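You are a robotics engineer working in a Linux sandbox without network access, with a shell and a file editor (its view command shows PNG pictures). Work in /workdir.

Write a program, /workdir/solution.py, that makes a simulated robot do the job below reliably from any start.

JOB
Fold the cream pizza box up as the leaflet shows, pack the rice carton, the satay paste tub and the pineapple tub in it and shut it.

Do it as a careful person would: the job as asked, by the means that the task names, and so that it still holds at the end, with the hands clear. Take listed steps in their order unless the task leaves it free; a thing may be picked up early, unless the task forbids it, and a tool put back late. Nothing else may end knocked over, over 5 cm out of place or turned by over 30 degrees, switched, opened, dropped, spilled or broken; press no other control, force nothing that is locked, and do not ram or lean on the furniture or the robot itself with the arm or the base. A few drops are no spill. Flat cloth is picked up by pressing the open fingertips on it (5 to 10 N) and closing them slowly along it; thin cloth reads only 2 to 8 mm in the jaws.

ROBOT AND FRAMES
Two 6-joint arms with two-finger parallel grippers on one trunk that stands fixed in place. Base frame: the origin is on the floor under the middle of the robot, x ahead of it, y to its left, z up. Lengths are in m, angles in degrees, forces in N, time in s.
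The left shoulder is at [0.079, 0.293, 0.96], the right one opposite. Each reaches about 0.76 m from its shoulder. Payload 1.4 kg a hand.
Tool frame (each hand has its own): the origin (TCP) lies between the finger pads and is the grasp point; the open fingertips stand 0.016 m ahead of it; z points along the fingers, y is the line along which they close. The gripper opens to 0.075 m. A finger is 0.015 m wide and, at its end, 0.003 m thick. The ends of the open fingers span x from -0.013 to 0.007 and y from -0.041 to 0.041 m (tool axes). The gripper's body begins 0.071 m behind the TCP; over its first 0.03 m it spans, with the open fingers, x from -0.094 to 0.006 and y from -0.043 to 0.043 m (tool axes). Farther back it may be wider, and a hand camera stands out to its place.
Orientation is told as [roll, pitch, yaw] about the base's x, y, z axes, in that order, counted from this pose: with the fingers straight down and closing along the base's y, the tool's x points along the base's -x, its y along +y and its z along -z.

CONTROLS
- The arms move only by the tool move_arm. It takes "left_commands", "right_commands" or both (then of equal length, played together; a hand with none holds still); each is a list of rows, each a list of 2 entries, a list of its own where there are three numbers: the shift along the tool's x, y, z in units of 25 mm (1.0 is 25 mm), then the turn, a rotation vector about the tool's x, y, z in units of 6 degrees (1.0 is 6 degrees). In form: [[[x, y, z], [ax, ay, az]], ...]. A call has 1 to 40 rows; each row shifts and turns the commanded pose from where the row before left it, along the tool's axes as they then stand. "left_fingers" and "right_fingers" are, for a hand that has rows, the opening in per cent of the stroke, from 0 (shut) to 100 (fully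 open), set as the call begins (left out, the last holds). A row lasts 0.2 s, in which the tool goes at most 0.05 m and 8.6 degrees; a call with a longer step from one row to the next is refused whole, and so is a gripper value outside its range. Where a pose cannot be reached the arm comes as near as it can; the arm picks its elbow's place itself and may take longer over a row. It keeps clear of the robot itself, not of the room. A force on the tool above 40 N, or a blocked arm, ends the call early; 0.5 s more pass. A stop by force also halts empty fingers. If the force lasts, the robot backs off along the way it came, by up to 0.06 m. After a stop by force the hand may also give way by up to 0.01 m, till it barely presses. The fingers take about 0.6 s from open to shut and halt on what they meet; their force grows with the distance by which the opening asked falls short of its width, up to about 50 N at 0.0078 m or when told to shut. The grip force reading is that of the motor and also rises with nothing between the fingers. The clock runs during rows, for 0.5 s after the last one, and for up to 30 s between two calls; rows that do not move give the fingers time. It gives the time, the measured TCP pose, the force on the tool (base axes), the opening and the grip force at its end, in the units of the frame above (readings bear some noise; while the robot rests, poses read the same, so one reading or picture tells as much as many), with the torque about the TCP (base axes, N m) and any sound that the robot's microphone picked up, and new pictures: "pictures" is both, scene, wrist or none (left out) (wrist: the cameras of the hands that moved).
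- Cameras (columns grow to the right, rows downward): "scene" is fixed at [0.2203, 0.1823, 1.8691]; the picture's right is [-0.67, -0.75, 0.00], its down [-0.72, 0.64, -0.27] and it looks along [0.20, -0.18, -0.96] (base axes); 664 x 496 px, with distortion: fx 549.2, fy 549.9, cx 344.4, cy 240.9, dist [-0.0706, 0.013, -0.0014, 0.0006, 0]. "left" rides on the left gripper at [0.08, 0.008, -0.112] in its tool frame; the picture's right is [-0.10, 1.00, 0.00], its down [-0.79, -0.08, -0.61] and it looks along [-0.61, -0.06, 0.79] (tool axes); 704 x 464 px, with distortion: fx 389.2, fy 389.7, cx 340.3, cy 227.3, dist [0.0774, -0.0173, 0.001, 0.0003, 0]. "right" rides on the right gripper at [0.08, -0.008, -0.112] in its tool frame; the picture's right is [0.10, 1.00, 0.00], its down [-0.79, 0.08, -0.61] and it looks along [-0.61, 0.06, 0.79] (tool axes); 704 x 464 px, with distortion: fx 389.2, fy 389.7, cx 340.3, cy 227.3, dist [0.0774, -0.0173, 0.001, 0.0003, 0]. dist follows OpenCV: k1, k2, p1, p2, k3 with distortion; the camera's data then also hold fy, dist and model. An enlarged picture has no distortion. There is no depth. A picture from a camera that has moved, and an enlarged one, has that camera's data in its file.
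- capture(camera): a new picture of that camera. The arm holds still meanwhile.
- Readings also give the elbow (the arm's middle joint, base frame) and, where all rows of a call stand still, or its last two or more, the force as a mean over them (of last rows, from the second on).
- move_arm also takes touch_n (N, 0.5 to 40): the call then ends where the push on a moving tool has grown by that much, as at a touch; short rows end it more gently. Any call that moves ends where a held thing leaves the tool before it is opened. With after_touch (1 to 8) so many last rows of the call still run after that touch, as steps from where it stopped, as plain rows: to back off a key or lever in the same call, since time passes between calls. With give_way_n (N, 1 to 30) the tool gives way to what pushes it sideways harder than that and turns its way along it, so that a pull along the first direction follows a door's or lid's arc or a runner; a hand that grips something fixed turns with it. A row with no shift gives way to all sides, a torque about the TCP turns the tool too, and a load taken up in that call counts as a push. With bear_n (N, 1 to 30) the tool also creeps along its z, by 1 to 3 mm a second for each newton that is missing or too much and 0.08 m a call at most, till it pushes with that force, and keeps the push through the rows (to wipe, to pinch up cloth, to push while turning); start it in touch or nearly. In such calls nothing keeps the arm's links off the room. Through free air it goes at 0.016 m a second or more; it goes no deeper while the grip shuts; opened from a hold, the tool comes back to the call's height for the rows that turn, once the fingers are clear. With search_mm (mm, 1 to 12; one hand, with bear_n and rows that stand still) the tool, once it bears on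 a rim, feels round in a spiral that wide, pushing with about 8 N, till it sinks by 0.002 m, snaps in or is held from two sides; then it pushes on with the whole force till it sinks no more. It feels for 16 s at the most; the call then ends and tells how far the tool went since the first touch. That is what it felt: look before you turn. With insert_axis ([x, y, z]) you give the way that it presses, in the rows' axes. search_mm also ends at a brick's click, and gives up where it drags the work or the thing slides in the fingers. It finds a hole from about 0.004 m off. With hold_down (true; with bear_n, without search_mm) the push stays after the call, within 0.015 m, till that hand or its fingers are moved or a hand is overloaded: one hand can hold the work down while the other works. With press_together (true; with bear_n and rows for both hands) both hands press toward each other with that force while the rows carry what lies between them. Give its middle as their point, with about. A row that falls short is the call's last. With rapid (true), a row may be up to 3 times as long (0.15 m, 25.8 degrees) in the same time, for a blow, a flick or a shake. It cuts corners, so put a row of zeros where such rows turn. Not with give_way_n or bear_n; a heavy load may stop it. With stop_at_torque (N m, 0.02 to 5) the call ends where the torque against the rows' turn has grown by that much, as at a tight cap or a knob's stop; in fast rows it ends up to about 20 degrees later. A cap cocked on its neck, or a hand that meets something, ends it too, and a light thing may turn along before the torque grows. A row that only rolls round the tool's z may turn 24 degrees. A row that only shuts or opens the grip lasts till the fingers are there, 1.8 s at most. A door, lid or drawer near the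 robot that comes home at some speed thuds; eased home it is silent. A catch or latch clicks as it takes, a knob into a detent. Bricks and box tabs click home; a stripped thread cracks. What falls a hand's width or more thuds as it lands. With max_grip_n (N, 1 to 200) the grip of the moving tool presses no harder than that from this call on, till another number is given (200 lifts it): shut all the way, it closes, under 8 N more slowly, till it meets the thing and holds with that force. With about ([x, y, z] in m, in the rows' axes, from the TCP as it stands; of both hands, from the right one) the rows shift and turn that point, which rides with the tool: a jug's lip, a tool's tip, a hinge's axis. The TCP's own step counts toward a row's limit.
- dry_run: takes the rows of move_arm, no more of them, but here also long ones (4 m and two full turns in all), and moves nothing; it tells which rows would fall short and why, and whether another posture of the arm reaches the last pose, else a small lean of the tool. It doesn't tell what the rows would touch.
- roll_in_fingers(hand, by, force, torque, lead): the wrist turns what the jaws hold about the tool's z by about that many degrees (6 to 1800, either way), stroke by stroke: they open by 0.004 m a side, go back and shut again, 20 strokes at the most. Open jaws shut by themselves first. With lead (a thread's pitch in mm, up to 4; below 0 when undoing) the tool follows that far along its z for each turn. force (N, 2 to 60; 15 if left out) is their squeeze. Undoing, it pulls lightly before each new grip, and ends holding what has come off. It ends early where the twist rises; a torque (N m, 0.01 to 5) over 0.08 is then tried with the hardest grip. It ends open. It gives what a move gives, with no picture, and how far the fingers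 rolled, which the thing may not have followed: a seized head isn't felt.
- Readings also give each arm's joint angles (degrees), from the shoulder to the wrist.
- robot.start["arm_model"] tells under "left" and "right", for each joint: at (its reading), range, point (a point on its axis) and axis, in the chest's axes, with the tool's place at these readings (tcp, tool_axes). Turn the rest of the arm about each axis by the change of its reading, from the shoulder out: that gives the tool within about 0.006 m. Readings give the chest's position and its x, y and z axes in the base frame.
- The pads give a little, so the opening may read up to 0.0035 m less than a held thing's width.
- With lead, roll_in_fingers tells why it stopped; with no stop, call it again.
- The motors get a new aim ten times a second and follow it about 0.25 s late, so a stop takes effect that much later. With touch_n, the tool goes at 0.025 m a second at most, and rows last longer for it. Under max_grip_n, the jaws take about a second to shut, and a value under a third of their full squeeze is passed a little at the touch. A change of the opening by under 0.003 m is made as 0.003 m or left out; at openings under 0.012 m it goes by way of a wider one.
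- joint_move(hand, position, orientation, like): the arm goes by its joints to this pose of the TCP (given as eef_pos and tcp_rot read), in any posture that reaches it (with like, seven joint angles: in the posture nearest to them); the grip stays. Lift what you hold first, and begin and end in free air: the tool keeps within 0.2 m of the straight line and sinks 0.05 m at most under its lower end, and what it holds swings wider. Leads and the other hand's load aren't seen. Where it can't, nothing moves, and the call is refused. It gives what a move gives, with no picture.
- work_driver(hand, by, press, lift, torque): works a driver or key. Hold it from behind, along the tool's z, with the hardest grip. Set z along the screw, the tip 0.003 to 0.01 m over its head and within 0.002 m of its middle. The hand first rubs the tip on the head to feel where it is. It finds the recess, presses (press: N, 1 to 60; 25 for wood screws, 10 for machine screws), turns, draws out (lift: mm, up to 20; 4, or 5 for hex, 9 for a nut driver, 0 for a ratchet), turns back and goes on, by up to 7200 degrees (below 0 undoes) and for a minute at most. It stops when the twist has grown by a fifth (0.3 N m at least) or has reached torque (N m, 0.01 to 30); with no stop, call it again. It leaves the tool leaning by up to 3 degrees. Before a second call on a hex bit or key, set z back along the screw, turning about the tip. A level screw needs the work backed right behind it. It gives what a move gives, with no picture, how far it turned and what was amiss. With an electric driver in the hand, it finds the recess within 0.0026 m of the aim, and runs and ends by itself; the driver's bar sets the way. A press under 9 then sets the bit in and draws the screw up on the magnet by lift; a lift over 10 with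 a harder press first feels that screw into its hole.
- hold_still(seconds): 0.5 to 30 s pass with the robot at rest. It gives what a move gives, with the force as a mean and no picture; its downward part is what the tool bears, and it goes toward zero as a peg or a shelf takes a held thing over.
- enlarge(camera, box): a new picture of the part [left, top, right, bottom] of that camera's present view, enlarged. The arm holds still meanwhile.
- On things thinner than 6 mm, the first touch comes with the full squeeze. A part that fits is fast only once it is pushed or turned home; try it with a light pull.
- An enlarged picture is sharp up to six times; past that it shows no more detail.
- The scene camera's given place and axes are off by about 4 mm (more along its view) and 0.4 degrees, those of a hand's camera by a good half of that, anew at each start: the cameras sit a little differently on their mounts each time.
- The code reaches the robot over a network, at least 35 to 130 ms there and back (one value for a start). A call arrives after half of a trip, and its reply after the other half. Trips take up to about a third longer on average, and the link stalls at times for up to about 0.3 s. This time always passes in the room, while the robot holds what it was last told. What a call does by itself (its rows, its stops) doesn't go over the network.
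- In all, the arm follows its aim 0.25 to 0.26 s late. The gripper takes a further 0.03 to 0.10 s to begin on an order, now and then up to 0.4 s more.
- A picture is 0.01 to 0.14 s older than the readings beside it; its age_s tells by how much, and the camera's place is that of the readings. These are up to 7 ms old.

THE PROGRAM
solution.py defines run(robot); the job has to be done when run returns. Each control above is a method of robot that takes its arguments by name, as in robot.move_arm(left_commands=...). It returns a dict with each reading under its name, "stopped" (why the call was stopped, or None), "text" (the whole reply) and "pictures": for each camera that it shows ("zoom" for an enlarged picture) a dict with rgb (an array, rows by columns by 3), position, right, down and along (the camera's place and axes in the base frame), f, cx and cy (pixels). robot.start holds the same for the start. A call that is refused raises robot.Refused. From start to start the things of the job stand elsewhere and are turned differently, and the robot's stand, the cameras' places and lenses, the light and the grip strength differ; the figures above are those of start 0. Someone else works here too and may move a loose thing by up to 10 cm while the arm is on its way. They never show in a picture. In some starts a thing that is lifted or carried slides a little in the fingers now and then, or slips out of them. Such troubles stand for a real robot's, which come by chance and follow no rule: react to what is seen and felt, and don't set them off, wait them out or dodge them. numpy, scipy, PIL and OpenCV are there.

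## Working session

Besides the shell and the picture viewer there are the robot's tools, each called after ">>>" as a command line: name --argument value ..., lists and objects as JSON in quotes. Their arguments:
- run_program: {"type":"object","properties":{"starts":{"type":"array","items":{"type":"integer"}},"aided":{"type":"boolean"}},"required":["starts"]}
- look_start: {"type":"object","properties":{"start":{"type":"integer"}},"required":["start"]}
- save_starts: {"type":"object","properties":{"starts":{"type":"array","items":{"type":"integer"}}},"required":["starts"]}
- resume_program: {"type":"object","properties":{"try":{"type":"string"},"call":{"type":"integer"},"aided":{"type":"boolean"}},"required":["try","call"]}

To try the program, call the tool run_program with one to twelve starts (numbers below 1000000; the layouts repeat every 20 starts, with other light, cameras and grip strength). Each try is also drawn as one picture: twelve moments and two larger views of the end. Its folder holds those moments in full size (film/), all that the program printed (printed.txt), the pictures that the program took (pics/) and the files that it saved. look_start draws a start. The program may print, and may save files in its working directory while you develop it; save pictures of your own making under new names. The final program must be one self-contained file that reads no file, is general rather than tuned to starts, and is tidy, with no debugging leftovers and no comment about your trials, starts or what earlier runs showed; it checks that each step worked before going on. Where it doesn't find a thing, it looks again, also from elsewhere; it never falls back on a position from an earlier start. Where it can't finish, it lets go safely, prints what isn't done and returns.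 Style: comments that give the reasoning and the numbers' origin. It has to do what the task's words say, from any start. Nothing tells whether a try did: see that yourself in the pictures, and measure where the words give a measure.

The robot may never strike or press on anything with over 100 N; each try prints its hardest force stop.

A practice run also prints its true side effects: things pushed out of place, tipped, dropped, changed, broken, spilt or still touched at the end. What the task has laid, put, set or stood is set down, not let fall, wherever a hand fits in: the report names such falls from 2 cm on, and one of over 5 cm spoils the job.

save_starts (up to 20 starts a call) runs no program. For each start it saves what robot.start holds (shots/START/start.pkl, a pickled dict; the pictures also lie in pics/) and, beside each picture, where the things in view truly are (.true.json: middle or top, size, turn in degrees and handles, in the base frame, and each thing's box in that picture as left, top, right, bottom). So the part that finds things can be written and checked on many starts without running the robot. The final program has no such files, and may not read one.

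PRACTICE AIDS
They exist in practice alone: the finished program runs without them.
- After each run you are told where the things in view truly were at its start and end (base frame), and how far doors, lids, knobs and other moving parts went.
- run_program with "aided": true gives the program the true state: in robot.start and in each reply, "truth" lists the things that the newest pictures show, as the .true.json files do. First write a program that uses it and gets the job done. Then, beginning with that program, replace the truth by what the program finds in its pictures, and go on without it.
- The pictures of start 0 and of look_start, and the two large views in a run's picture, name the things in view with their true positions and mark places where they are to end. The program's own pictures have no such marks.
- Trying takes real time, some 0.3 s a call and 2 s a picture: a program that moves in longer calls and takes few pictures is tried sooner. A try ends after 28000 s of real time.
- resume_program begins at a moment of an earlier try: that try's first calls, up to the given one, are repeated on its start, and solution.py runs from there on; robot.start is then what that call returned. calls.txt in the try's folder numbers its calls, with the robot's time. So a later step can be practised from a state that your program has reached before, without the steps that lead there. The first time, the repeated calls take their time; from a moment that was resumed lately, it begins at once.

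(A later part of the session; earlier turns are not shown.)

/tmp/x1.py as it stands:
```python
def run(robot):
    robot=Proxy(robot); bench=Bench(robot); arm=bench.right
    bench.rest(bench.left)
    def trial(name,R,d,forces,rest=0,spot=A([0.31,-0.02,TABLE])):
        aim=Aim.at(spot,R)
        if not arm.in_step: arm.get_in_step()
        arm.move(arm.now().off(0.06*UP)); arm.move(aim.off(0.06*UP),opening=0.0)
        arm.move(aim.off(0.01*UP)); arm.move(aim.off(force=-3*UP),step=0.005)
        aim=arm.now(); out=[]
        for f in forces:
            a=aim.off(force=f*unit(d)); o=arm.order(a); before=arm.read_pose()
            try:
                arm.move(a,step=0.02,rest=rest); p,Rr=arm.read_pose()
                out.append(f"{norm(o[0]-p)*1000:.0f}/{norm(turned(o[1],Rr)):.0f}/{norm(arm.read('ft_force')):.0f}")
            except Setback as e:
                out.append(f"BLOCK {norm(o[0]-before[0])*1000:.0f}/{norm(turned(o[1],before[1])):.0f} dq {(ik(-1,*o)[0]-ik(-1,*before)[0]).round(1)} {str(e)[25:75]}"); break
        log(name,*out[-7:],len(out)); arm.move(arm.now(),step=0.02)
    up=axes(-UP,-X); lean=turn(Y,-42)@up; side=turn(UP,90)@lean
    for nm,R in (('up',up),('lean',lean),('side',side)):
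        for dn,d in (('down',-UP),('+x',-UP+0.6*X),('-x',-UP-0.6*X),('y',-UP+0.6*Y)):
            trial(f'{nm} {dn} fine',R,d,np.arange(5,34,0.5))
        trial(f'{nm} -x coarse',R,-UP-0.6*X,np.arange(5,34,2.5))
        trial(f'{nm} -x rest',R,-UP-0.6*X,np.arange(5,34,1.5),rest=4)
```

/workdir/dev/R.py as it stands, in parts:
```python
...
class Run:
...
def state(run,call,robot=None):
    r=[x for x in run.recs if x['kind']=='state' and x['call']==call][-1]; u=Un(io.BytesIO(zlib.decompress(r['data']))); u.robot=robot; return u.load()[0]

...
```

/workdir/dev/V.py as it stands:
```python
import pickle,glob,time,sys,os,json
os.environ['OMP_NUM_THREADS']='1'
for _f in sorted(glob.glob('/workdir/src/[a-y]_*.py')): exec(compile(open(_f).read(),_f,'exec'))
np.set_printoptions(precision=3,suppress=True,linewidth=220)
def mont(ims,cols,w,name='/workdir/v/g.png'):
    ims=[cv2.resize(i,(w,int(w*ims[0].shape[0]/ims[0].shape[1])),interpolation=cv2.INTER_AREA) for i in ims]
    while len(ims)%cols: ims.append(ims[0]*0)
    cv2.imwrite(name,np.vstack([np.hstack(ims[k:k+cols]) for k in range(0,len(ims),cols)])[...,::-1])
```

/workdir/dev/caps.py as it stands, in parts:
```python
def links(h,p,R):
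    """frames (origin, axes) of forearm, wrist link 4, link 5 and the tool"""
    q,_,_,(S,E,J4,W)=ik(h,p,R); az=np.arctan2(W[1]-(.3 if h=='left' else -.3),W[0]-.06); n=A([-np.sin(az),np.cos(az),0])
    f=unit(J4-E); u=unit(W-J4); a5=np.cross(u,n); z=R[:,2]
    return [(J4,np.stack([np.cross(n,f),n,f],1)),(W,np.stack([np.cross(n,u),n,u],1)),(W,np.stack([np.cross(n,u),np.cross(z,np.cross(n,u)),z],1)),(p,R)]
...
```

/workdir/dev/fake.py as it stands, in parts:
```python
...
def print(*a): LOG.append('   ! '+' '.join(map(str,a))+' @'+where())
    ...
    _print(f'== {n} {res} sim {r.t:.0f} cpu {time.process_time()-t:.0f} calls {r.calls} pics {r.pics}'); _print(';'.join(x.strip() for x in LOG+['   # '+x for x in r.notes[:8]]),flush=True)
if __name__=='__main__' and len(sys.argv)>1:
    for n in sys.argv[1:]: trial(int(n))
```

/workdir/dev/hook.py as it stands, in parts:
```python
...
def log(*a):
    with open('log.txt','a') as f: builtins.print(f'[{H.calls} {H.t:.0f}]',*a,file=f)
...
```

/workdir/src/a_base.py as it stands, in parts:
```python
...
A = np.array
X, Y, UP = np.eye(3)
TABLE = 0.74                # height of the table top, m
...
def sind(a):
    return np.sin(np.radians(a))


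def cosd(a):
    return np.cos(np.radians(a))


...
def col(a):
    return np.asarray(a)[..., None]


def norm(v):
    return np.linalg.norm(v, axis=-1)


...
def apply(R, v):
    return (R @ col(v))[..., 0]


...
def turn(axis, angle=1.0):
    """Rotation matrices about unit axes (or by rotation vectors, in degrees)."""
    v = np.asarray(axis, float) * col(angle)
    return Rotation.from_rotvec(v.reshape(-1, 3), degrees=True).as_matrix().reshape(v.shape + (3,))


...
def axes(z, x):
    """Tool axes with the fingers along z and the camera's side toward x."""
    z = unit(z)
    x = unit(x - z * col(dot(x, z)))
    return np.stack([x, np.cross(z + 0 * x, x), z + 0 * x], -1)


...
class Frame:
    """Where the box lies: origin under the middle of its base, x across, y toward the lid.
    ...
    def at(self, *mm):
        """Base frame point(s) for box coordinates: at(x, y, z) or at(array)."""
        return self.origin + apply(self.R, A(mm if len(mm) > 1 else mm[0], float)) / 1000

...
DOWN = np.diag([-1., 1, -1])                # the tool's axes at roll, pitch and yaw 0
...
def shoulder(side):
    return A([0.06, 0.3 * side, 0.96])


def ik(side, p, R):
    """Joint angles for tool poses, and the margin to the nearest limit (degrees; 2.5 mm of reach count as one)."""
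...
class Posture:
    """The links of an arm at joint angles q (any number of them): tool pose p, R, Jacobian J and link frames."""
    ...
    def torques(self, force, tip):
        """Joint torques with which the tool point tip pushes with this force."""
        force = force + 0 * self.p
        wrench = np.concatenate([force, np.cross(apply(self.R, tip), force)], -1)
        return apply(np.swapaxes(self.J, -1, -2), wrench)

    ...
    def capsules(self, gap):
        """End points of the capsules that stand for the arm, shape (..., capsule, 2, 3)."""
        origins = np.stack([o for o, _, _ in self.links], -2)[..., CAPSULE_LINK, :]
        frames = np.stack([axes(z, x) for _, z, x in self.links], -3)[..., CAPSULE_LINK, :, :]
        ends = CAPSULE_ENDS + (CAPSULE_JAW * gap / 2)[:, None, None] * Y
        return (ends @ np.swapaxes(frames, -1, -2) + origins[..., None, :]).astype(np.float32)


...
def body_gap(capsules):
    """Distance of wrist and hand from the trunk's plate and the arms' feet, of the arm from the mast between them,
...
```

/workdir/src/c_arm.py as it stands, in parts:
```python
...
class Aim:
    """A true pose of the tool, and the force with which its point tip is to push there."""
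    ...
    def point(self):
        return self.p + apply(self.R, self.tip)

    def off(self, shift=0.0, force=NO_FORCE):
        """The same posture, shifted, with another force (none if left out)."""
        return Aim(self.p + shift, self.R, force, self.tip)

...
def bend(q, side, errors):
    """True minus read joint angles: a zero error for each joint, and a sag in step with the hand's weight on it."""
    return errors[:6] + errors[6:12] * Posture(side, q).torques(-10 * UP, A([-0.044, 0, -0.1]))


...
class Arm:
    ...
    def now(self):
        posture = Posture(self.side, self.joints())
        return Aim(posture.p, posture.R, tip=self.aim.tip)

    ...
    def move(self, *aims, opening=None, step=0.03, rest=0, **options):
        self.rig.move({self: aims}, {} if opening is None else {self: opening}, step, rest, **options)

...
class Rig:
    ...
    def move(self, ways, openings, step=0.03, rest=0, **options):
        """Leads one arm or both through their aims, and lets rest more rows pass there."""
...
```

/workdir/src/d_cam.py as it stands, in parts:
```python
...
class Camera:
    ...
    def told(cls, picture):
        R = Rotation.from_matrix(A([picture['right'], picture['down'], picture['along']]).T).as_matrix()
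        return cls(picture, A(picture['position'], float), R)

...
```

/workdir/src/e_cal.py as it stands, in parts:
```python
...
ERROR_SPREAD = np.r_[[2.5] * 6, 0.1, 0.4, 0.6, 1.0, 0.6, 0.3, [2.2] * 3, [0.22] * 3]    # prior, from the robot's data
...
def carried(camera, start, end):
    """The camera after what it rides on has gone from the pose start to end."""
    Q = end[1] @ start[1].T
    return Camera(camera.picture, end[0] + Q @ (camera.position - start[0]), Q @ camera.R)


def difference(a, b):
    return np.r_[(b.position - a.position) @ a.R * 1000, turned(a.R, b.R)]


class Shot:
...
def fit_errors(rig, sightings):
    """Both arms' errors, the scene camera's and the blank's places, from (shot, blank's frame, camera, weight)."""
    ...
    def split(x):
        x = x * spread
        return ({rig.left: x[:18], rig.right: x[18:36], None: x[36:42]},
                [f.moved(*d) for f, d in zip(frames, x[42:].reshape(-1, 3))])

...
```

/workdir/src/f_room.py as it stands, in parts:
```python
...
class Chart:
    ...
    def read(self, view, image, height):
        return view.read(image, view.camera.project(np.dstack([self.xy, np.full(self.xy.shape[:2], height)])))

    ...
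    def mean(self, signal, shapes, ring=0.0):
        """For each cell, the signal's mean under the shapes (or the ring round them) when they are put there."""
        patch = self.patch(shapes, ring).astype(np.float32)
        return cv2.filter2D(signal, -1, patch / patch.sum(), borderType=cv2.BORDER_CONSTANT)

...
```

>>> run_program --starts '[0]' --aided true

```text
start 0: the program crashed; ended at 5 s after 4 calls; force stops 0; side effects: none; picture: runs/095_start0/film.png
truly, at the start (base frame, m): cream pizza box middle [0.525, 0.201, 0.742], turned 5.0 degrees; rice carton middle [0.539, -0.101, 0.764], turned -34.0 degrees; cream pizza box inside top [0.525, 0.203, 0.743], turned 5.0 degrees; satay paste tub middle [0.441, -0.244, 0.765], turned -34.0 degrees; pineapple tub middle [0.489, -0.174, 0.765], turned -34.0 degrees; cream pizza box left side middle [0.422, 0.191, 0.742], turned to -0.0 degrees (shut 90.0, open 0.0); cream pizza box left front ear middle [0.432, 0.08, 0.742], turned to 0.0 degrees (shut 90.0, open 0.0); cream pizza box left back ear middle [0.412, 0.3, 0.742], turned to -0.0 degrees (shut 90.0, open 0.0); cream pizza box front wall middle [0.535, 0.092, 0.742], turned to -0.0 degrees (shut 90.0, open 0.0); cream pizza box back wall middle [0.515, 0.31, 0.742], turned to -0.0 degrees (shut 90.0, open 0.0); cream pizza box wall top middle [0.538, 0.066, 0.742], turned to 0.0 degrees (shut 90.0, open 0.0); cream pizza box left lid wing middle [0.411, 0.408, 0.741], turned to 0.0 degrees (shut 90.0, open 0.0); cream pizza box inner wall middle [0.54, 0.041, 0.742], turned to 0.0 degrees (shut 90.0, open 0.0); cream pizza box lid middle [0.506, 0.413, 0.741], turned to 0.0 degrees (shut 90.0, open 0.0); cream pizza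 box right side middle [0.629, 0.211, 0.742], turned to -0.0 degrees (shut 90.0, open 0.0); cream pizza box right front ear middle [0.639, 0.099, 0.742], turned to 0.0 degrees (shut 90.0, open 0.0)
truly, at the end (base frame, m): cream pizza box middle [0.525, 0.201, 0.742], turned 5.0 degrees; rice carton middle [0.539, -0.101, 0.764], turned -34.0 degrees; cream pizza box inside top [0.525, 0.203, 0.743], turned 5.0 degrees; satay paste tub middle [0.441, -0.244, 0.765], turned -34.0 degrees; pineapple tub middle [0.489, -0.174, 0.765], turned -34.0 degrees; cream pizza box left lid wing middle [0.411, 0.408, 0.741], turned to 0.0 degrees (shut 90.0, open 0.0); cream pizza box left back ear middle [0.412, 0.3, 0.742], turned to -0.0 degrees (shut 90.0, open 0.0); cream pizza box lid middle [0.506, 0.413, 0.741], turned to 0.0 degrees (shut 90.0, open 0.0); cream pizza box lid flap middle [0.496, 0.512, 0.741], turned to -0.0 degrees (shut 90.0, open 0.0); cream pizza box left side middle [0.422, 0.191, 0.742], turned to -0.0 degrees (shut 90.0, open 0.0); cream pizza box back wall middle [0.515, 0.31, 0.742], turned to -0.0 degrees (shut 90.0, open 0.0); cream pizza box right lid wing middle [0.599, 0.425, 0.741], turned to 0.0 degrees (shut 90.0, open 0.0); cream pizza box left front ear middle [0.432, 0.08, 0.742], turned to 0.0 degrees (shut 90.0, open 0.0)
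truly, parts that move: cream pizza box left side turns from 90 (shut) to 0 (open) degrees: -0 at the start, -0 to -0 on the way, -0 at the end; cream pizza box left front ear turns from 90 (shut) to 0 (open) degrees: 0 at the start, 0 to 0 on the way, 0 at the end; cream pizza box left back ear turns from 90 (shut) to 0 (open) degrees: -0 at the start, -0 to -0 on the way, -0 at the end; cream pizza box front wall turns from 90 (shut) to 0 (open) degrees: -0 at the start, -0 to -0 on the way, -0 at the end; cream pizza box back wall turns from 90 (shut) to 0 (open) degrees: -0 at the start, -0 to -0 on the way, -0 at the end; cream pizza box wall top turns from 90 (shut) to 0 (open) degrees: 0 at the start, 0 to 0 on the way, 0 at the end; cream pizza box left lid wing turns from 90 (shut) to 0 (open) degrees: 0 at the start, 0 to 0 on the way, 0 at the end; cream pizza box inner wall turns from 90 (shut) to 0 (open) degrees: 0 at the start, 0 to 0 on the way, 0 at the end
Traceback (most recent call last):
  File "solution.py", line 2979, in run
    trial(f'{nm} {dn} fine',R,d,np.arange(5,34,0.5))
    ~~~~~^^^^^^^^^^^^^^^^^^^^^^^^^^^^^^^^^^^^^^^^^^^
  File "solution.py", line 2965, in trial
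    arm.move(arm.now().off(0.06*UP)); arm.move(aim.off(0.06*UP),opening=0.0)
    ~~~~~~~~^^^^^^^^^^^^^^^^^^^^^^^^
  File "solution.py", line 546, in move
    self.rig.move({self: aims}, {} if opening is None else {self: opening}, step, rest, **options)
    ~~~~~~~~~~~~~^^^^^^^^^^^^^^^^^^^^^^^^^^^^^^^^^^^^^^^^^^^^^^^^^^^^^^^^^^^^^^^^^^^^^^^^^^^^^^^^^
  File "solution.py", line 631, in move
    self._play({arm: (p + p[-1:] * count)[first + 1:min(first + 40, count) + 1] for arm, p in poses.items()},
    ~~~~~~~~~~^^^^^^^^^^^^^^^^^^^^^^^^^^^^^^^^^^^^^^^^^^^^^^^^^^^^^^^^^^^^^^^^^^^^^^^^^^^^^^^^^^^^^^^^^^^^^^^
  File "solution.py", line 2872, in play
    try: return _play(self,poses,options)
                ~~~~~^^^^^^^^^^^^^^^^^^^^
  File "solution.py", line 653, in _play
    raise OutOfReach('an arm fell short of its way')
<run_path>.OutOfReach: an arm fell short of its way
```

```bash
cd /workdir && cat runs/095_start0/log.txt | cut -c1-250; python3 - <<'E'
exec(open('/workdir/dev/R.py').read())
np.set_printoptions(precision=0,suppress=True,linewidth=220)
for spin in (90,180,225,270):
  for lean in (0,42):
    R=turn(UP,spin)@turn(Y,lean)@axes(-UP,X); a=Aim.at(A([0.37,0.0,TABLE]),R); q,m=ik(-1,a.p,a.R); print(spin,lean,q,round(m),R[:,0]*10,round(body_gap(Posture(-1,q).capsules(0.))*1000))
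E
```

```text
[4 5]    ~ trial/play None ['right hand out of reach, approached as far as the arm can: row 2 (row 2: joint 4 at its end (1 is at the shoulder); short by 0.007 m and 0.0 degrees)']
90 0 [ 40.  44.  98.  39.  90. 130.] -12 [ 0. 10.  0.] 158
90 42 [ 51.  89.  14. 112. 115. 149.] -31 [ 0.  7. -7.] 156
180 0 [40. 56. 75. 50. 90. 40.] 28 [-10.   0.   0.] 99
180 42 [ 54.  38. 118.  -4. 123.  45.] 55 [-7.  0. -7.] 29
225 0 [44. 58. 69. 52. 90. -1.] 24 [-7. -7.  0.] 127
225 42 [ 44.  34. 130. -26.  89.  -1.] 45 [-5. -5. -7.] 78
270 0 [ 48.  55.  75.  50.  90. -42.] 29 [ -0. -10.   0.] 158
270 42 [ 34.  38. 117.  -2.  56. -48.] 54 [-0. -7. -7.] 158
```

```bash
cd /workdir && python3 - <<'E'
s=open('/tmp/x1.py').read()
s=s.replace("spot=A([0.31,-0.02,TABLE])","spot=A([0.37,-0.0,TABLE])").replace("arm.move(arm.now().off(0.06*UP)); arm.move(aim.off(0.06*UP),opening=0.0)","arm.move(Aim.at(arm.now().point*[1,1,0]+0.82*UP,arm.now().R)) if arm.now().point[2]<0.8 else 0; arm.move(aim.off(0.08*UP),opening=0.0)")
s=s.replace("up=axes(-UP,-X); lean=turn(Y,-42)@up; side=turn(UP,90)@lean","up,lean,side=(turn(UP,a)@turn(Y,b)@axes(-UP,X) for a,b in ((225,0),(225,42),(270,42)))")
open('/tmp/x1.py','w').write(s)
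E
dev/mk extra=/tmp/x1.py
```

```text
2981 lines
```

>>> run_program --starts '[0]' --aided true

```text
start 0: the program ran to its end; ended at 709 s after 744 calls; force stops 0; side effects: none; picture: runs/096_start0/film.png
truly, at the start (base frame, m): cream pizza box middle [0.525, 0.201, 0.742], turned 5.0 degrees; rice carton middle [0.539, -0.101, 0.764], turned -34.0 degrees; cream pizza box inside top [0.525, 0.203, 0.743], turned 5.0 degrees; satay paste tub middle [0.441, -0.244, 0.765], turned -34.0 degrees; pineapple tub middle [0.489, -0.174, 0.765], turned -34.0 degrees; cream pizza box left side middle [0.422, 0.191, 0.742], turned to -0.0 degrees (shut 90.0, open 0.0); cream pizza box left front ear middle [0.432, 0.08, 0.742], turned to 0.0 degrees (shut 90.0, open 0.0); cream pizza box left back ear middle [0.412, 0.3, 0.742], turned to -0.0 degrees (shut 90.0, open 0.0); cream pizza box front wall middle [0.535, 0.092, 0.742], turned to -0.0 degrees (shut 90.0, open 0.0); cream pizza box back wall middle [0.515, 0.31, 0.742], turned to -0.0 degrees (shut 90.0, open 0.0); cream pizza box wall top middle [0.538, 0.066, 0.742], turned to 0.0 degrees (shut 90.0, open 0.0); cream pizza box left lid wing middle [0.411, 0.408, 0.741], turned to 0.0 degrees (shut 90.0, open 0.0); cream pizza box inner wall middle [0.54, 0.041, 0.742], turned to 0.0 degrees (shut 90.0, open 0.0); cream pizza box lid middle [0.506, 0.413, 0.741], turned to 0.0 degrees (shut 90.0, open 0.0); cream pizza box right side middle [0.629, 0.211, 0.742], turned to -0.0 degrees (shut 90.0, open 0.0); cream pizza box right front ear middle [0.639, 0.099, 0.742], turned to 0.0 degrees (shut 90.0, open 0.0)
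truly, at the end (base frame, m): cream pizza box middle [0.525, 0.201, 0.742], turned 5.0 degrees; rice carton middle [0.539, -0.101, 0.764], turned -34.0 degrees; cream pizza box inside top [0.525, 0.203, 0.743], turned 5.0 degrees; satay paste tub middle [0.441, -0.244, 0.765], turned -34.0 degrees; pineapple tub middle [0.489, -0.174, 0.765], turned -34.0 degrees; cream pizza box left front ear middle [0.432, 0.08, 0.742], turned to 0.0 degrees (shut 90.0, open 0.0); cream pizza box inner wall middle [0.54, 0.041, 0.742], turned to 0.0 degrees (shut 90.0, open 0.0); cream pizza box wall top middle [0.538, 0.066, 0.742], turned to 0.0 degrees (shut 90.0, open 0.0); rice kit board middle [0.489, -0.174, 0.744], turned -34.0 degrees; cream pizza box front wall middle [0.535, 0.092, 0.742], turned to -0.0 degrees (shut 90.0, open 0.0); cream pizza box left side middle [0.422, 0.191, 0.742], turned to -0.0 degrees (shut 90.0, open 0.0); cream pizza box left lid wing middle [0.411, 0.408, 0.741], turned to 0.0 degrees (shut 90.0, open 0.0); cream pizza box right front ear middle [0.639, 0.099, 0.742], turned to 0.0 degrees (shut 90.0, open 0.0); cream pizza box left back ear middle [0.412, 0.3, 0.742], turned to -0.0 degrees (shut 90.0, open 0.0); cream pizza box right side middle [0.629, 0.211, 0.742], turned to -0.0 degrees (shut 90.0, open 0.0); cream pizza box lid middle [0.506, 0.413, 0.741], turned to 0.0 degrees (shut 90.0, open 0.0)
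truly, parts that move: cream pizza box left side turns from 90 (shut) to 0 (open) degrees: -0 at the start, -0 to -0 on the way, -0 at the end; cream pizza box left front ear turns from 90 (shut) to 0 (open) degrees: 0 at the start, 0 to 0 on the way, 0 at the end; cream pizza box left back ear turns from 90 (shut) to 0 (open) degrees: -0 at the start, -0 to -0 on the way, -0 at the end; cream pizza box front wall turns from 90 (shut) to 0 (open) degrees: -0 at the start, -0 to -0 on the way, -0 at the end; cream pizza box back wall turns from 90 (shut) to 0 (open) degrees: -0 at the start, -0 to -0 on the way, -0 at the end; cream pizza box wall top turns from 90 (shut) to 0 (open) degrees: 0 at the start, 0 to 0 on the way, 0 at the end; cream pizza box left lid wing turns from 90 (shut) to 0 (open) degrees: 0 at the start, 0 to 0 on the way, 0 at the end; cream pizza box inner wall turns from 90 (shut) to 0 (open) degrees: 0 at the start, 0 to 0 on the way, 0 at the end
```

```bash
cd /workdir && grep -v '~' runs/096_start0/log.txt | cut -c1-250
```

```text
[64 59] up down fine 82/5/29 84/5/30 85/5/30 86/5/29 87/5/31 88/5/31 87/5/31 58
[127 114] up +x fine 98/19/29 100/19/29 101/20/29 103/20/31 104/20/30 105/20/31 107/21/31 58
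[190 170] up -x fine 129/26/29 131/27/28 133/27/30 133/27/28 136/28/29 136/28/29 138/29/31 58
[253 226] up y fine 97/18/28 99/19/28 100/19/31 101/19/29 103/19/31 104/20/30 106/20/30 58
[270 244] up -x coarse 77/16/16 88/18/18 96/19/19 107/22/23 117/24/24 127/26/28 135/28/29 12
[295 284] up -x rest 104/21/22 111/22/24 117/24/25 122/25/26 128/26/28 133/28/29 137/28/29 20
[327 315] lean down fine 100/18/11 103/19/12 105/19/12 108/20/13 113/21/14 115/21/13 BLOCK 118/22 dq [-0.3  5.3  3.3 13.3  0.9 -0.3] and): the arm was blocked (hand on something outsi 27
[391 371] lean +x fine 99/20/30 101/20/28 102/20/31 104/21/31 105/21/30 106/21/31 107/22/33 58
[412 392] lean -x fine 87/17/10 91/18/10 96/18/10 100/19/12 103/20/12 107/21/12 BLOCK 111/22 dq [ 1.2  3.9  2.8 14.5 -2.8  1. ] and): the arm was blocked (hand on something outsi 16
[476 448] lean y fine 103/19/28 104/20/27 106/20/28 108/20/29 108/20/31 110/21/27 112/21/29 58
[485 460] lean -x coarse 48/9/6 70/13/8 92/17/9 BLOCK 115/22 dq [ 1.2  3.9  3.4 14.  -3.2  1.1] and): the arm was blocked (hand on something outsi 4
[497 477] lean -x rest 48/9/4 62/11/6 74/14/8 87/16/11 99/19/11 BLOCK 113/21 dq [ 1.1  3.9  3.3 13.9 -3.4  1. ] and): the arm was blocked (hand on something outsi 6
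[561 534] side down fine 148/28/27 150/29/27 153/29/30 155/30/28 158/30/30 160/31/30 162/31/29 58
[624 590] side +x fine 91/21/28 92/21/29 93/22/29 95/22/30 96/22/29 97/23/30 99/23/32 58
[653 617] side -x fine 103/21/11 105/21/13 108/22/12 112/22/14 116/23/15 120/24/15 BLOCK 123/25 dq [ 1.5  4.9  4.5 14.3  0.9  2. ] and): the arm was blocked (hand on something outsi 24
[717 673] side y fine 68/9/26 69/10/28 70/10/29 71/10/28 72/10/28 73/10/32 74/10/33 58
[728 686] side -x coarse 41/8/7 60/12/9 79/16/11 96/19/11 113/23/13 BLOCK 132/27 dq [ 1.7  5.5  4.2 16.4  0.7  2. ] and): the arm was blocked (hand on something outsi 6
[743 708] side -x rest 63/12/9 75/15/9 86/17/11 96/19/12 106/21/12 117/24/15 BLOCK 129/26 dq [ 1.6  5.1  4.6 15.   0.6  2.1] and): the arm was blocked (hand on something outsi 9
```

```bash
cd /workdir && cat > /tmp/c1.py <<'E'
exec(open('/workdir/dev/R.py').read())
np.set_printoptions(precision=1,suppress=True,linewidth=220)
for nm in sys.argv[1:]:
    r=Run(nm); calls=[x['call'] for x in r.recs if x['kind']=='state']; cal=[x for x in r.recs if x['kind']=='cal']
    b=state(r,[c for c in calls if c>=cal[-1]['call']][0]); errors,frames=fit_errors(b.rig,b.sightings); old=list({id(s[1]):s[1] for s in b.sightings}.values())
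    print(nm,[f.place*[1000,1000,1,1] for f in frames],[f.place*[1000,1000,1,1] for f in old]); print(errors[b.left],errors[b.right],errors[None],sep='\n')
    for shot,frame,camera,weight in b.sightings:
        truly=frames[old.index(frame)]; seen=carried(camera,(frame.origin,frame.R),(truly.origin,truly.R)); d=difference(seen,shot.camera(errors[shot.arm]))
        print('  ',shot.arm and shot.arm.name[0],d,round(norm(weight@d),1),shot.q)
E
python3 /tmp/c1.py 094_start1
```

```text
094_start1 [array([338.5, 201.4,  38.2,   0. ]), array([374.7, 211.6,  -0.2,   0. ])] [array([338.7, 199.1,  37.8,   0. ]), array([375.1, 212.5,  -0.2,   0. ])]
[-3.8  0.3  0.6  2.9 -1.6 -1.1 -0.  -0.1 -0.   0.2 -0.3  0.  -0.3  0.4  1.5 -0.1  0.1  0.1]
[ 3.4 -0.  -1.7 -5.3  0.2 -1.7  0.   0.   0.8 -0.4  0.2 -0.   1.5 -1.  -0.6  0.  -0.  -0.1]
[-0.9  0.3  0.4 -0.2 -0.7 -3.2]
   None [ 2.1  0.2  0.8  0.  -0.1  0. ] 0.6 None
   l [-1.2 -0.3  0.2  0.3  0.1  0.2] 3.3 [ 13.4 -15.8 125.8  69.1  82.8  43.8]
   l [ 0.7  1.9  0.1 -0.1 -0.2 -0.4] 3.8 [-55.   16.3 138.5  62.4  40.8  85.8]
   l [ 0.8 -0.5 -0.6 -0.2  0.2  0.1] 2.6 [ 82.1 -28.5 153.   56.3 140.6 -80. ]
   l [ 0.2 -1.1 -0.4 -0.1 -0.2 -0. ] 1.7 [ 37.    7.5 106.6  69.2 116.8 -89.4]
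   l [ 1.1  0.2  0.6 -0.1 -0.  -0.1] 0.9 [-16.1  -6.4 130.4  57.5  64.8 -98.6]
   r [ 0.7  1.6  0.4  0.5 -0.3 -0.1] 3.2 [ 26.   25.7 102.   58.   23.6  86.2]
   r [-2.2 -0.1  0.6 -0.2  0.3 -0. ] 2.1 [66.3 25.7 93.  45.7 98.  16.9]
   r [-1.9 -0.5  1.4 -0.3 -0.1  0.4] 3.9 [ 44.1  11.4 135.2 -17.1  46.8  74.5]
   r [ 1.4 -4.  -1.4 -0.4 -0.3 -0. ] 2.5 [ 84.   23.5  94.2  34.5 128.  -97. ]
   r [ 2.5 -3.9 -1.9 -0.3 -0.1  0.4] 3.1 [  90.6   -7.9  144.1  -14.7  132.1 -104. ]
   None [ 1.5  0.4  0.8  0.  -0.1  0. ] 0.5 None
   None [-2.2  1.6 -0.3  0.1  0.1  0.1] 1.3 None
   l [-0.3 -0.2  0.   0.1  0.1  0. ] 1.2 [-30.   22.9 105.1  64.2  74.2 -36.6]
   l [ 0.9 -0.8 -0.2 -0.1 -0.1  0.1] 1.7 [ -25.4  -44.2  147.1   50.6   77.3 -109.4]
   l [-0.8  0.9  0.5  0.1 -0.  -0.1] 1.3 [  57.6  -36.7  147.8   58.9  144.7 -102.6]
   l [ 0.   0.4 -0.2  0.  -0.  -0.1] 1.1 [ 44.9  18.5 108.6  58.9 106.9  68.4]
   r [ 1.8  3.4  2.5  0.4 -0.1  0.3] 4.1 [ 22.6  62.9  64.5  38.6  19.3 106.5]
   r [ 0.4  1.8 -1.7  0.2  0.  -0.1] 2.9 [ 67.   33.5  74.3  60.8 101.2  70.7]
   r [ 0.9 -1.1 -0.2 -0.2 -0.1  0.2] 1.9 [ 70.7  13.1 124.1  -1.2 117.4 -75. ]
   r [-1.7 -2.8 -0.9 -0.4  0.2  0. ] 2.2 [ 72.3  30.6  73.5  54.  120.3 -89.2]
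   None [-2.2  1.2 -0.5  0.   0.1  0.1] 1.3 None
```

```bash
cd /workdir && grep -H calibrated runs/089_*/log.txt runs/094_*/log.txt | python3 -c "
import sys,re
for l in sys.stdin:
    n=l.split('/')[1]; v=[[float(x) for x in m.split()] for m in re.findall(r'(?:blank|true) \[([^\]]*)\]',l)]
    print(n,round((v[0][0]-v[1][0])*1000),round((v[0][1]-v[1][1])*1000),round(v[0][2]-v[1][2],1),end=' | ')
"; echo; python3 /tmp/c1.py 094_start12 094_start10 | cut -c1-150
```

```text
089_start11 10 6 1.3 | 089_start11 10 5 1.9 | 089_start13 -4 -4 -0.3 | 089_start13 -6 -3 -0.9 | 089_start18 -5 3 -0.1 | 089_start18 -6 3 0.2 | 089_start19 -13 4 0.7 | 089_start2 -4 0 0.0 | 089_start3 -6 -3 -0.5 | 089_start9 17 0 -0.7 | 094_start0 -5 5 0.6 | 094_start0 -5 5 0.4 | 094_start1 -8 12 3.3 | 094_start1 -8 18 3.8 | 094_start10 6 0 0.0 | 094_start10 6 1 -0.5 | 094_start12 -17 0 0.7 | 094_start12 -16 0 1.6 | 094_start14 0 -1 0.5 | 094_start14 0 0 0.3 | 094_start4 2 0 -0.3 | 094_start4 1 -1 -0.9 | 094_start5 -2 -1 -0.4 | 094_start7 -11 -2 -0.4 | 094_start7 -12 -2 -0.6 | 
094_start12 [array([388., 132.,  33.,  -0.]), array([384.4, 130.3,  -0.4,   0. ])] [array([388.3, 130.6,  32.7,  -0. ]), array([383.6, 131.2,  -0.4,  
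[-0.9  0.   0.3  5.4 -0.4  4.4  0.  -0.  -0.1  0.2  0.   0.  -1.2 -2.1  0.6 -0.1 -0.1 -0.1]
[ 1.9 -1.7  0.8  1.3  2.8 -1.6  0.   0.3  0.1  0.4  0.6 -0.  -1.8  2.5  2.6 -0.3 -0.2 -0.1]
[18.4  7.7 -3.5  0.1 -0.6 -1.2]
   None [-7.2 -2.6 -0.1 -0.1  0.4 -0.2] 1.8 None
   l [-0.2 -4.  -1.8 -0.6  0.1 -0.1] 4.0 [-57.3  36.2 117.9  79.   35.8  -4.6]
   l [-0.9 -3.4 -2.  -0.2  0.1  0.2] 3.4 [-18.9 -23.  160.2  16.8  39.   90.4]
   l [-1.3 -3.8  0.7 -0.2  0.4  0.2] 4.6 [ 24.4  -1.6 114.3  65.7  82.4  55.4]
   l [ 1.8  5.6  0.6  0.8 -0.3  0. ] 4.9 [ 15.4 -47.3 159.6  38.4  83.3 -75.9]
   l [ 1.7 -0.   0.4  0.1 -0.1 -0.1] 2.0 [  47.9   -9.3  134.8   39.7  127.  -106. ]
   l [ 0.3 -0.2  0.2 -0.2 -0.2  0.1] 1.6 [ 67.8  44.1  91.3  77.6 139.9 -83.8]
   r [-0.7 -0.7  0.1  0.   0.1  0.1] 1.1 [ 29.   11.7 131.5  -2.3  36.2  58.3]
   r [ 1.   0.3  0.3 -0.   0.1 -0.2] 2.3 [ 55.7  18.6 103.6  41.1  95.3   6.7]
   r [ 1.2  3.2 -0.4  0.3 -0.  -0.2] 2.5 [ 70.4  31.4  62.6  75.7 100.1  76.4]
   r [ 6.8 -0.6  1.6  0.1 -0.6 -0.3] 1.1 [ 79.5 -22.1 156.1 -15.4 117.6 -95.6]
   r [-0.7 -4.7 -0.5 -0.5  0.2 -0. ] 2.3 [  83.1   12.9   91.9   41.8  130.6 -109.4]
   r [ 0.1 -3.3 -1.2 -0.5 -0.3  0.1] 2.4 [  45.8   41.    53.5   66.4   78.1 -109. ]
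   None [-7.1 -2.5 -0.1 -0.1  0.4 -0.2] 1.8 None
   None [-5.9 -3.3 -0.1 -0.2  0.3 -0.2] 1.8 None
   l [-1.5 -0.3  0.6  0.   0.3  0.3] 3.8 [ 11.3  -6.8 126.2  49.7  89.2  -5.1]
   l [-0.4  1.3  0.5 -0.1  0.1  0.1] 2.3 [ 66.4  33.   88.2  69.5 134.1 -85.4]
   l [ 4.1  1.9 -2.6  0.  -0.6 -0.5] 7.8 [-60.5  22.2 125.7  62.7  32.8  88.5]
   l [-0.6  1.2  0.1 -0.  -0.1 -0.2] 3.0 [ 68.   16.8  94.2  74.  114.4  93.9]
   r [ 1.2 -0.5  1.   0.  -0.1  0.2] 2.3 [16.7 61.8 61.3 53.  21.  89. ]
   r [ 1.3  1.5 -0.8  0.1 -0.2 -0.1] 1.7 [62.5 18.2 97.3 46.  96.6 64.9]
   r [-1.8 -1.4 -0.3 -0.1  0.2  0.2] 2.0 [ 55.5  56.2  46.6  59.7  82.6 -80.3]
   r [-1.5  1.7 -1.4  0.2  0.2  0.1] 2.1 [ 63.2  43.7 111.5 -37.  106.  -96.4]
   None [-6.1 -3.4 -0.  -0.2  0.4 -0.2] 1.8 None
094_start10 [array([334.3,  77.4,  18.1,   0. ]), array([375.7, 109.8,  -1.5,  -0. ])] [array([334.9,  76.9,  18. ,   0. ]), array([375.9, 111.5,  -1.
[ 0.5 -1.1  1.2 -2.8  0.8 -1.2  0.   0.3 -0.1  0.6 -0.8 -0.   0.2  2.4 -1.  -0.2  0.1  0.1]
[-0.4 -0.7 -0.3 -0.7  0.5  3.6 -0.   0.1  0.2  0.5  0.2  0.   0.9  0.7  1.9 -0.3 -0.  -0. ]
[-15.6   1.9   3.    0.3  -0.    0.1]
   None [-0.7 -0.4 -0.  -0.   0.  -0. ] 0.3 None
   l [-1.4  0.1 -0.2 -0.1  0.4 -0.2] 3.3 [-41.2  30.7 118.8  75.5  46.    3.5]
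   l [ 1.5  1.8  0.1  0.4 -0.1 -0.1] 2.7 [-32.2  -4.3 124.6  75.3  74.  -69.1]
   l [ 0.6 -3.2  0.3 -0.7 -0.1  0.1] 3.1 [  13.7   -0.1  129.6   47.7   78.4 -109.4]
   l [-3.  -2.2 -0.1 -0.3  0.3  0. ] 2.8 [ 74.6  -9.6 128.9  65.2 131.6 -92.4]
   l [-2.3  1.3  0.1  0.4  0.3 -0.2] 2.8 [42.5 30.2 90.6 78.8 94.9 34.3]
   l [ 1.1  1.   0.1  0.3 -0.2 -0.1] 2.0 [ 41.1 -30.5 135.6  63.5  89.7  63.5]
   r [-0.8 -2.5  2.2 -0.1  0.  -0.1] 2.8 [ 28.1  -5.8 149.1  -0.8  35.7  56.9]
   r [-0.7  1.1 -0.2  0.   0.1  0.1] 1.8 [  4.9  25.1 115.5  58.   21.6  90.5]
   r [-2.4 -1.7 -0.6  0.1  0.4 -0.3] 4.3 [48.1 31.9 75.6 76.  70.6 40.5]
   r [-2.  -1.4  0.9 -0.3  0.2 -0.1] 1.5 [ 74.  -10.6 116.3  64.9 110.7  28.3]
   r [ 0.8 -0.1  0.1 -0.1 -0.   0.2] 1.7 [ 97.7 -40.  160.5   5.2 138.4 -98.4]
   r [ 1.7 -3.3 -0.8 -0.4 -0.3 -0.1] 3.0 [  69.3   41.    55.3   78.3  112.3 -104.6]
   None [-0.7 -0.4  0.1 -0.   0.  -0. ] 0.3 None
   None [ 1.9 -0.1 -0.1 -0.  -0.1  0. ] 1.1 None
   l [-0.1 -0.9 -0.4 -0.2 -0.  -0.3] 2.2 [-62.   18.  131.   67.4  31.7  94.8]
   l [ 1.6 -0.1  0.4 -0.  -0.1 -0. ] 1.9 [ 14.5  -7.8 128.4  56.8  87.7   4.4]
   l [ 3.2  0.3 -0.4 -0.1 -0.4  0.2] 2.1 [ 67.9  16.5 102.   81.9 117.9  80.5]
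   l [ 0.1 -2.7 -0.9 -0.4  0.   0.3] 2.8 [ 67.8  35.7  82.8  81.4 131.7 -77.2]
   r [-1.8  1.4  1.1  0.1  0.1  0.2] 2.6 [23.4 42.9 78.3 54.4 31.3 66.9]
   r [ 1.2 -0.1 -1.5 -0.1 -0.2 -0.1] 1.6 [ 65.5  13.1 104.   46.6  99.6  60.6]
   r [ 2.2 -3.4 -0.7 -0.3 -0.1 -0. ] 3.2 [ 39.4  37.6  54.6  69.1  77.7 -99.1]
   r [ 0.2  1.3  0.9  0.2 -0.1  0.2] 2.5 [  65.8   39.4  118.8  -38.9  108.5 -101.2]
   None [ 2.   0.1 -0.   0.  -0.1  0. ] 1.2 None
```

```bash
cd /workdir && cat > /tmp/c2.py <<'E'
exec(open('/workdir/dev/R.py').read())
np.set_printoptions(precision=1,suppress=True,linewidth=220)
out={}
for d in sorted(glob.glob('/workdir/runs/094_*')+glob.glob('/workdir/runs/089_*')):
    nm=d.split('/')[-1]; r=Run(nm); calls=[x['call'] for x in r.recs if x['kind']=='state']; cal=[x for x in r.recs if x['kind']=='cal']
    try: b=state(r,[c for c in calls if c>=cal[-1]['call']][0])
    except Exception as e: print(nm,e); continue
    old=list({id(s[1]):s[1] for s in b.sightings}.values())
    true=[[float(x) for x in m.split()] for m in re.findall(r'calibrated.*true \[([^\]]*)\]',open(d+'/log.txt').read())]
    S=[]
    for shot,frame,camera,weight in b.sightings:
        T=Frame(*true[old.index(frame)]); seen=carried(camera,(frame.origin,frame.R),(T.origin,T.R))
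        S.append(dict(side=shot.arm.side if shot.arm else 0,q=shot.q,told=(shot.told.position,shot.told.R),seen=(seen.position,seen.R),w=weight,k=old.index(frame)))
    out[nm]=S
pickle.dump(out,open('/tmp/sight.pkl','wb')); print({k:len(v) for k,v in out.items()})
R=Rotation.from_euler('xyz',[55.3,-9,-24],degrees=True).as_matrix()@DOWN; print(ik(-1,A([0.356,0.073,0.7534]),R))
E
python3 /tmp/c2.py
cat > /tmp/c3.py <<'E'
exec(open('/workdir/dev/R.py').read())
np.set_printoptions(precision=1,suppress=True,linewidth=220)
D=pickle.load(open('/tmp/sight.pkl','rb'))
EX=dict(none=(0,0),basexyz=(3,10),basetilt=(2,.5),gain=(6,.01),backlash=(5,.3),links=(3,3),tool=(3,.5),sin=(12,.5))
def pose(side,q,e,x):
    dq=bend(q,side,e); g=Posture(side,q).torques(-10*UP,A([-0.044,0,-0.1]))
    if 'gain' in x: dq=dq+x['gain']*(q-[30,20,100,50,90,0])
    if 'backlash' in x: dq=dq+np.r_[0,x['backlash']]*np.tanh(g/.05)
    if 'sin' in x: dq=dq+x['sin'][:6]*sind(q)+x['sin'][6:]*cosd(q)
    P=Posture(side,q+dq); p,R=P.p,P.R
    if 'links' in x: p=p+(P.links[4][1]*x['links'][0]+P.links[0][1]*x['links'][1]+P.links[1][1]*x['links'][2])/1000
    if 'basetilt' in x: Q=turn(np.r_[x['basetilt'],0]); p,R=shoulder(side)+(p-shoulder(side))@Q.T,Q@R
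    if 'basexyz' in x: p=p+x['basexyz']/1000
    if 'tool' in x: R=R@turn(x['tool'])
    return p,R
def fit(S,side,names):
    S=[s for s in S if s['side']==side]; q=A([s['q'] for s in S]); P0=Posture(side,q)
    tp,tR,sp,sR=(A([s[k][i] for s in S]) for k in ('told','seen') for i in (0,1)); W=A([s['w'] for s in S])
    spread=np.r_[ERROR_SPREAD,*[[EX[n][1]]*EX[n][0] for n in names]]
    def f(z):
        v=z*spread; x={}; i=18
        for n in names: x[n]=v[i:i+EX[n][0]]; i+=EX[n][0]
        p,R=pose(side,q,v[:18],x); Q=R@np.swapaxes(P0.R,1,2); cp,cR=p+apply(Q,tp-P0.p),Q@tR
        cp,cR=cp+apply(cR,v[12:15])/1000,cR@turn(v[15:18])
        d=np.c_[apply(np.swapaxes(sR,1,2),cp-sp)*1000,Rotation.from_matrix(np.swapaxes(sR,1,2)@cR).as_rotvec(degrees=True)]
        m=apply(W,d); return np.r_[z,(m/np.sqrt(1+col(norm(m))/6)).ravel()]
    r=least_squares(f,np.zeros(len(spread))); return 2*r.cost,2*r.cost+np.linalg.slogdet(r.jac.T@r.jac)[1],r.x*spread
if __name__=='__main__':
  for names in ([],['basexyz'],['basetilt'],['gain'],['backlash'],['links'],['sin'],['basexyz','basetilt'],['basexyz','gain'],['basexyz','backlash'],['basexyz','sin'],['basexyz','links']):
    res=[fit(S,side,names) for S in D.values() for side in (1,-1)]
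    print(names,'chi2',np.mean([r[0] for r in res]).round(1),'evid',np.mean([r[1] for r in res]).round(1),'rms',np.sqrt(np.mean([r[2][18:]**2 for r in res],0)))
E
python3 /tmp/c3.py
```

```text
089_start19 list index out of range
089_start2 list index out of range
089_start3 list index out of range
089_start6 list index out of range
089_start9 list index out of range
094_start5 list index out of range
{'089_start11': 24, '089_start13': 24, '089_start18': 24, '094_start0': 24, '094_start1': 22, '094_start10': 24, '094_start12': 24, '094_start14': 24, '094_start4': 24, '094_start7': 24}
(array([ 41.6,  48.1, 127.3, -49.8,  75. ,  68.6]), np.float64(38.17694749200197))
[] chi2 162.4 evid 232.6 rms []
['basexyz'] chi2 74.1 evid 159.6 rms [12.1  3.1  2.7]
['basetilt'] chi2 134.0 evid 209.9 rms [0.4 0.8]
['gain'] chi2 143.7 evid 228.5 rms [0. 0. 0. 0. 0. 0.]
['backlash'] chi2 158.4 evid 232.0 rms [0.  0.  0.2 0.1 0. ]
['links'] chi2 151.7 evid 227.5 rms [2.8 2.9 2.3]
['sin'] chi2 136.7 evid 225.1 rms [0.5 0.3 0.5 0.2 0.3 0.2 0.5 0.2 0.4 0.3 0.3 0.4]
['basexyz', 'basetilt'] chi2 45.0 evid 137.3 rms [12.2  3.1  2.3  0.3  0.8]
['basexyz', 'gain'] chi2 67.8 evid 167.7 rms [11.9  3.1  2.6  0.   0.   0.   0.   0.   0. ]
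['basexyz', 'backlash'] chi2 71.2 evid 160.2 rms [12.1  3.1  2.7  0.   0.   0.2  0.1  0. ]
['basexyz', 'sin'] chi2 62.9 evid 166.7 rms [11.8  3.1  2.8  0.2  0.2  0.2  0.2  0.3  0.1  0.4  0.2  0.2  0.2  0.3  0.2]
['basexyz', 'links'] chi2 72.2 evid 161.9 rms [12.1  3.3  3.   1.   1.5  1.3]
```

```bash
cd /workdir && cat > /tmp/c4.py <<'E'
__name__='x'; exec(open('/tmp/c3.py').read())
EX['basetilt']=(2,1.5); EX['basexyz']=(3,15)
for nm,S in D.items():
    print(nm.ljust(12),*[(round(r[0]),r[2][18:],r[2][:6]) for r in (fit(S,side,['basexyz','basetilt']) for side in (1,-1))])
E
python3 /tmp/c4.py | sed 's/array//g'
```

```text
089_start11  (45, ([ 0.2,  6.4, -3.3,  0.3, -1.6]), ([-0.7,  0.5, -0.2,  0.2, -3.3,  2.9])) (47, ([-20. ,   2.7,   3.7,   0.4,  -1.1]), ([-0.1,  0.7, -0.2, -4.7,  0.9, -0.7]))
089_start13  (50, ([ 1.3, -0.2, -0.9, -0.2, -1.1]), ([ 0.4, -0. ,  0.9, -0.1,  0.8, -1.4])) (54, ([14.9, -1.4, -4.1, -0.2, -0.8]), ([-0.4, -0.4, -0.1,  3.6, -0.9,  5.7]))
089_start18  (32, ([ 6.5, -3.3,  1.2,  0.3, -1.1]), ([-0.1,  0.6,  0.4,  1. ,  0.6, -2.5])) (18, ([10.5, -0.4, -0.1, -0.5, -0.7]), ([ 0. ,  0.1,  0.5,  2.1, -0.4, -1.2]))
094_start0   (38, ([ 7.3, -0.4, -4.1, -0.1, -1.4]), ([ 0.2, -0.1,  0.1,  1.5,  0. , -2.7])) (23, ([ 4. , -5.9,  0.2, -0.6, -0.8]), ([-1. ,  0. ,  0.1,  1.6, -2.7,  4.4]))
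094_start1   (22, ([16.7,  3.2,  2. ,  0. , -0.6]), ([ 0.1,  0.3,  1.2,  2. , -1.6, -0.9])) (30, ([-26.2,   0.2,   4.5,  -0.6,  -0.7]), ([-0.3,  0.3, -1.1, -5.7, -0.2, -1.2]))
094_start10  (53, ([-7.7, -2.4, -0.1, -0.1, -0.9]), ([ 0.3, -0.3,  0.8, -2.7,  0.8, -1.2])) (59, ([-2.9, -0.6, -0.7,  0. , -0.6]), ([-0.1, -0.7,  0.6, -1. ,  0.2,  3.9]))
094_start12  (86, ([23.7,  7.2, -4.8, -0.6, -0.5]), ([ 0.5, -1.1,  0.5,  5.7, -0.3,  4.4])) (45, ([ 5.7,  1.6,  1.7, -0.3, -0.1]), ([ 0.8, -0.4,  0.2,  1.4,  2.8, -1.5]))
094_start14  (36, ([ 3.2,  2.5,  0.4,  0.1, -0.4]), ([0.3, 0.1, 0.9, 0.2, 0.2, 2.3])) (18, ([-0.3,  2.9,  0. , -0.3, -0.6]), ([-0.1, -0.3,  0.2, -0.2,  0.3, -0.9]))
094_start4   (47, ([-3.7, -3.4, -1.6, -0.2, -0.6]), ([ 0.1, -0.3,  0.2, -0.8,  1.7,  0.6])) (44, ([ 7.8, -0.4, -1. , -0.4, -1.5]), ([ 0.5,  0.6, -0. ,  1.3,  0.1, -0.9]))
094_start7   (35, ([11.1, -0.6, -0.3, -0.1, -0.8]), ([0.3, 0.6, 0.3, 2. , 1.3, 3.3])) (39, ([19.7, -1.9, -2.3, -0.4, -1. ]), ([-0. ,  0.5, -0.2,  4.2, -0.6, -3.3]))
```

```bash
cd /workdir && cat > /tmp/c5.py <<'E'
__name__='x'; exec(open('/tmp/c3.py').read())
np.set_printoptions(precision=2,suppress=True,linewidth=220)
# empirical Bayes on all parameters
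def fit2(S,side,mean,spread):
    S=[s for s in S if s['side']==side]; q=A([s['q'] for s in S]); P0=Posture(side,q)
    tp,tR,sp,sR=(A([s[k][i] for s in S]) for k in ('told','seen') for i in (0,1)); W=A([s['w'] for s in S])
    def f(z):
        v=mean+z*spread; x=dict(basexyz=v[18:21]*[1,side,1],basetilt=v[21:23]*[side,1],backlash=v[23:28])
        p,R=pose(side,q,v[:18],x); Q=R@np.swapaxes(P0.R,1,2); cp,cR=p+apply(Q,tp-P0.p),Q@tR
        cp,cR=cp+apply(cR,v[12:15])/1000,cR@turn(v[15:18])
        d=np.c_[apply(np.swapaxes(sR,1,2),cp-sp)*1000,Rotation.from_matrix(np.swapaxes(sR,1,2)@cR).as_rotvec(degrees=True)]
        m=apply(W,d); return np.r_[z,(m/np.sqrt(1+col(norm(m))/6)).ravel()]
    r=least_squares(f,np.zeros(len(spread))); C=np.linalg.inv(r.jac.T@r.jac)
    return mean+r.x*spread,np.diag(C)*spread**2,2*r.cost,2*r.cost+np.linalg.slogdet(r.jac.T@r.jac)[1]
mean=np.zeros(28); spread=np.r_[ERROR_SPREAD,13,5,5,.5,1,[.2]*5]
for it in range(6):
    res=[fit2(S,side,mean,spread) for S in D.values() for side in (1,-1)]
    v=A([r[0] for r in res]); mean=v.mean(0); mean[:6]=0; mean[12:18]=0; spread=np.sqrt(((v-mean)**2).mean(0)+np.mean([r[1] for r in res],0))
    print(np.mean([r[2:] for r in res],0))
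for a,b,n in ((0,6,'zero'),(6,12,'sag'),(12,18,'cam'),(18,23,'base'),(23,28,'lash')): print(n,v.mean(0)[a:b],spread[a:b])
E
python3 /tmp/c5.py; grep -n 'side,\|\.side\b' src/*.py | grep -c 'ik(\|Posture('; grep -n 'shoulder(\|bend(\|as_read\|\.errors' src/*.py | cut -c1-170
```

```text
[ 40.61 134.73]
[ 43.68 116.89]
[ 45.4 113.3]
[ 46.37 111.54]
[ 47.01 110.46]
[ 47.47 109.73]
zero [ 0.03  0.02  0.08  0.59 -0.01  0.46] [0.4  0.23 0.27 2.67 1.35 2.74]
sag [-0.    0.15  0.04  0.34  0.54 -0.  ] [0.1  0.03 0.06 0.11 0.17 0.3 ]
cam [-0.65  0.08  0.37 -0.07 -0.01  0.  ] [1.37 1.39 2.51 0.2  0.12 0.13]
base [ 3.5   0.6  -0.86  0.01 -0.97] [11.6   3.02  1.46  0.24  0.27]
lash [ 0.04  0.12  0.12  0.07 -0.01] [0.16 0.17 0.08 0.05 0.2 ]
39
src/a_base.py:164:def shoulder(side):
src/a_base.py:171:    w = p - HAND_OFFSET * x - HAND * z - shoulder(side)
src/a_base.py:196:        j2 = shoulder(side) + 0.02 * out
src/a_base.py:204:        joints = ((-side * UP, shoulder(side)), (across, j2), (across, j3), (across, j4), (side * ahead, j5),
src/c_arm.py:34:def bend(q, side, errors):
src/c_arm.py:53:        self.errors = np.zeros(18)      # see bend(); the last six are those of the camera's mount
src/c_arm.py:72:        return q + bend(q, self.side, self.errors)
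src/c_arm.py:83:    def as_read(self, q):
src/c_arm.py:84:        return q - bend(q, self.side, self.errors)
src/c_arm.py:89:        q = self.as_read(q) + self.trim + Posture(self.side, q).pull(aim.force, aim.tip)
src/e_cal.py:31:        hand = Posture(self.arm.side, A([self.q, self.q + bend(self.q, self.arm.side, errors)]))
src/g_route.py:27:        body = 2 * body_gap(Posture(self.arm.side, self.arm.as_read(q)).capsules(self.opening))
src/g_route.py:102:    p, R = shoulder(side) + 0.22 * heading(swings) + 0.03 * UP, turn(UP, swings) @ turn(Y, -15) @ DOWN
src/h_bench.py:106:        view = View(shot.camera(arm.errors if arm else self.scene_errors), solids, self.tints.get(name))
src/h_bench.py:202:        self.left.errors, self.right.errors, self.scene_errors = errors[self.left], errors[self.right], errors[None]
src/i_ways.py:59:        pushed = arm.as_read(q[i]) + posture.pull(forces[i], tip[i])
src/l_lid.py:42:    margin[free] = np.minimum(margin[free], 1000 * body_gap(Posture(arm.side, arm.as_read(q[free])).capsules(0.02)) + 5)
```

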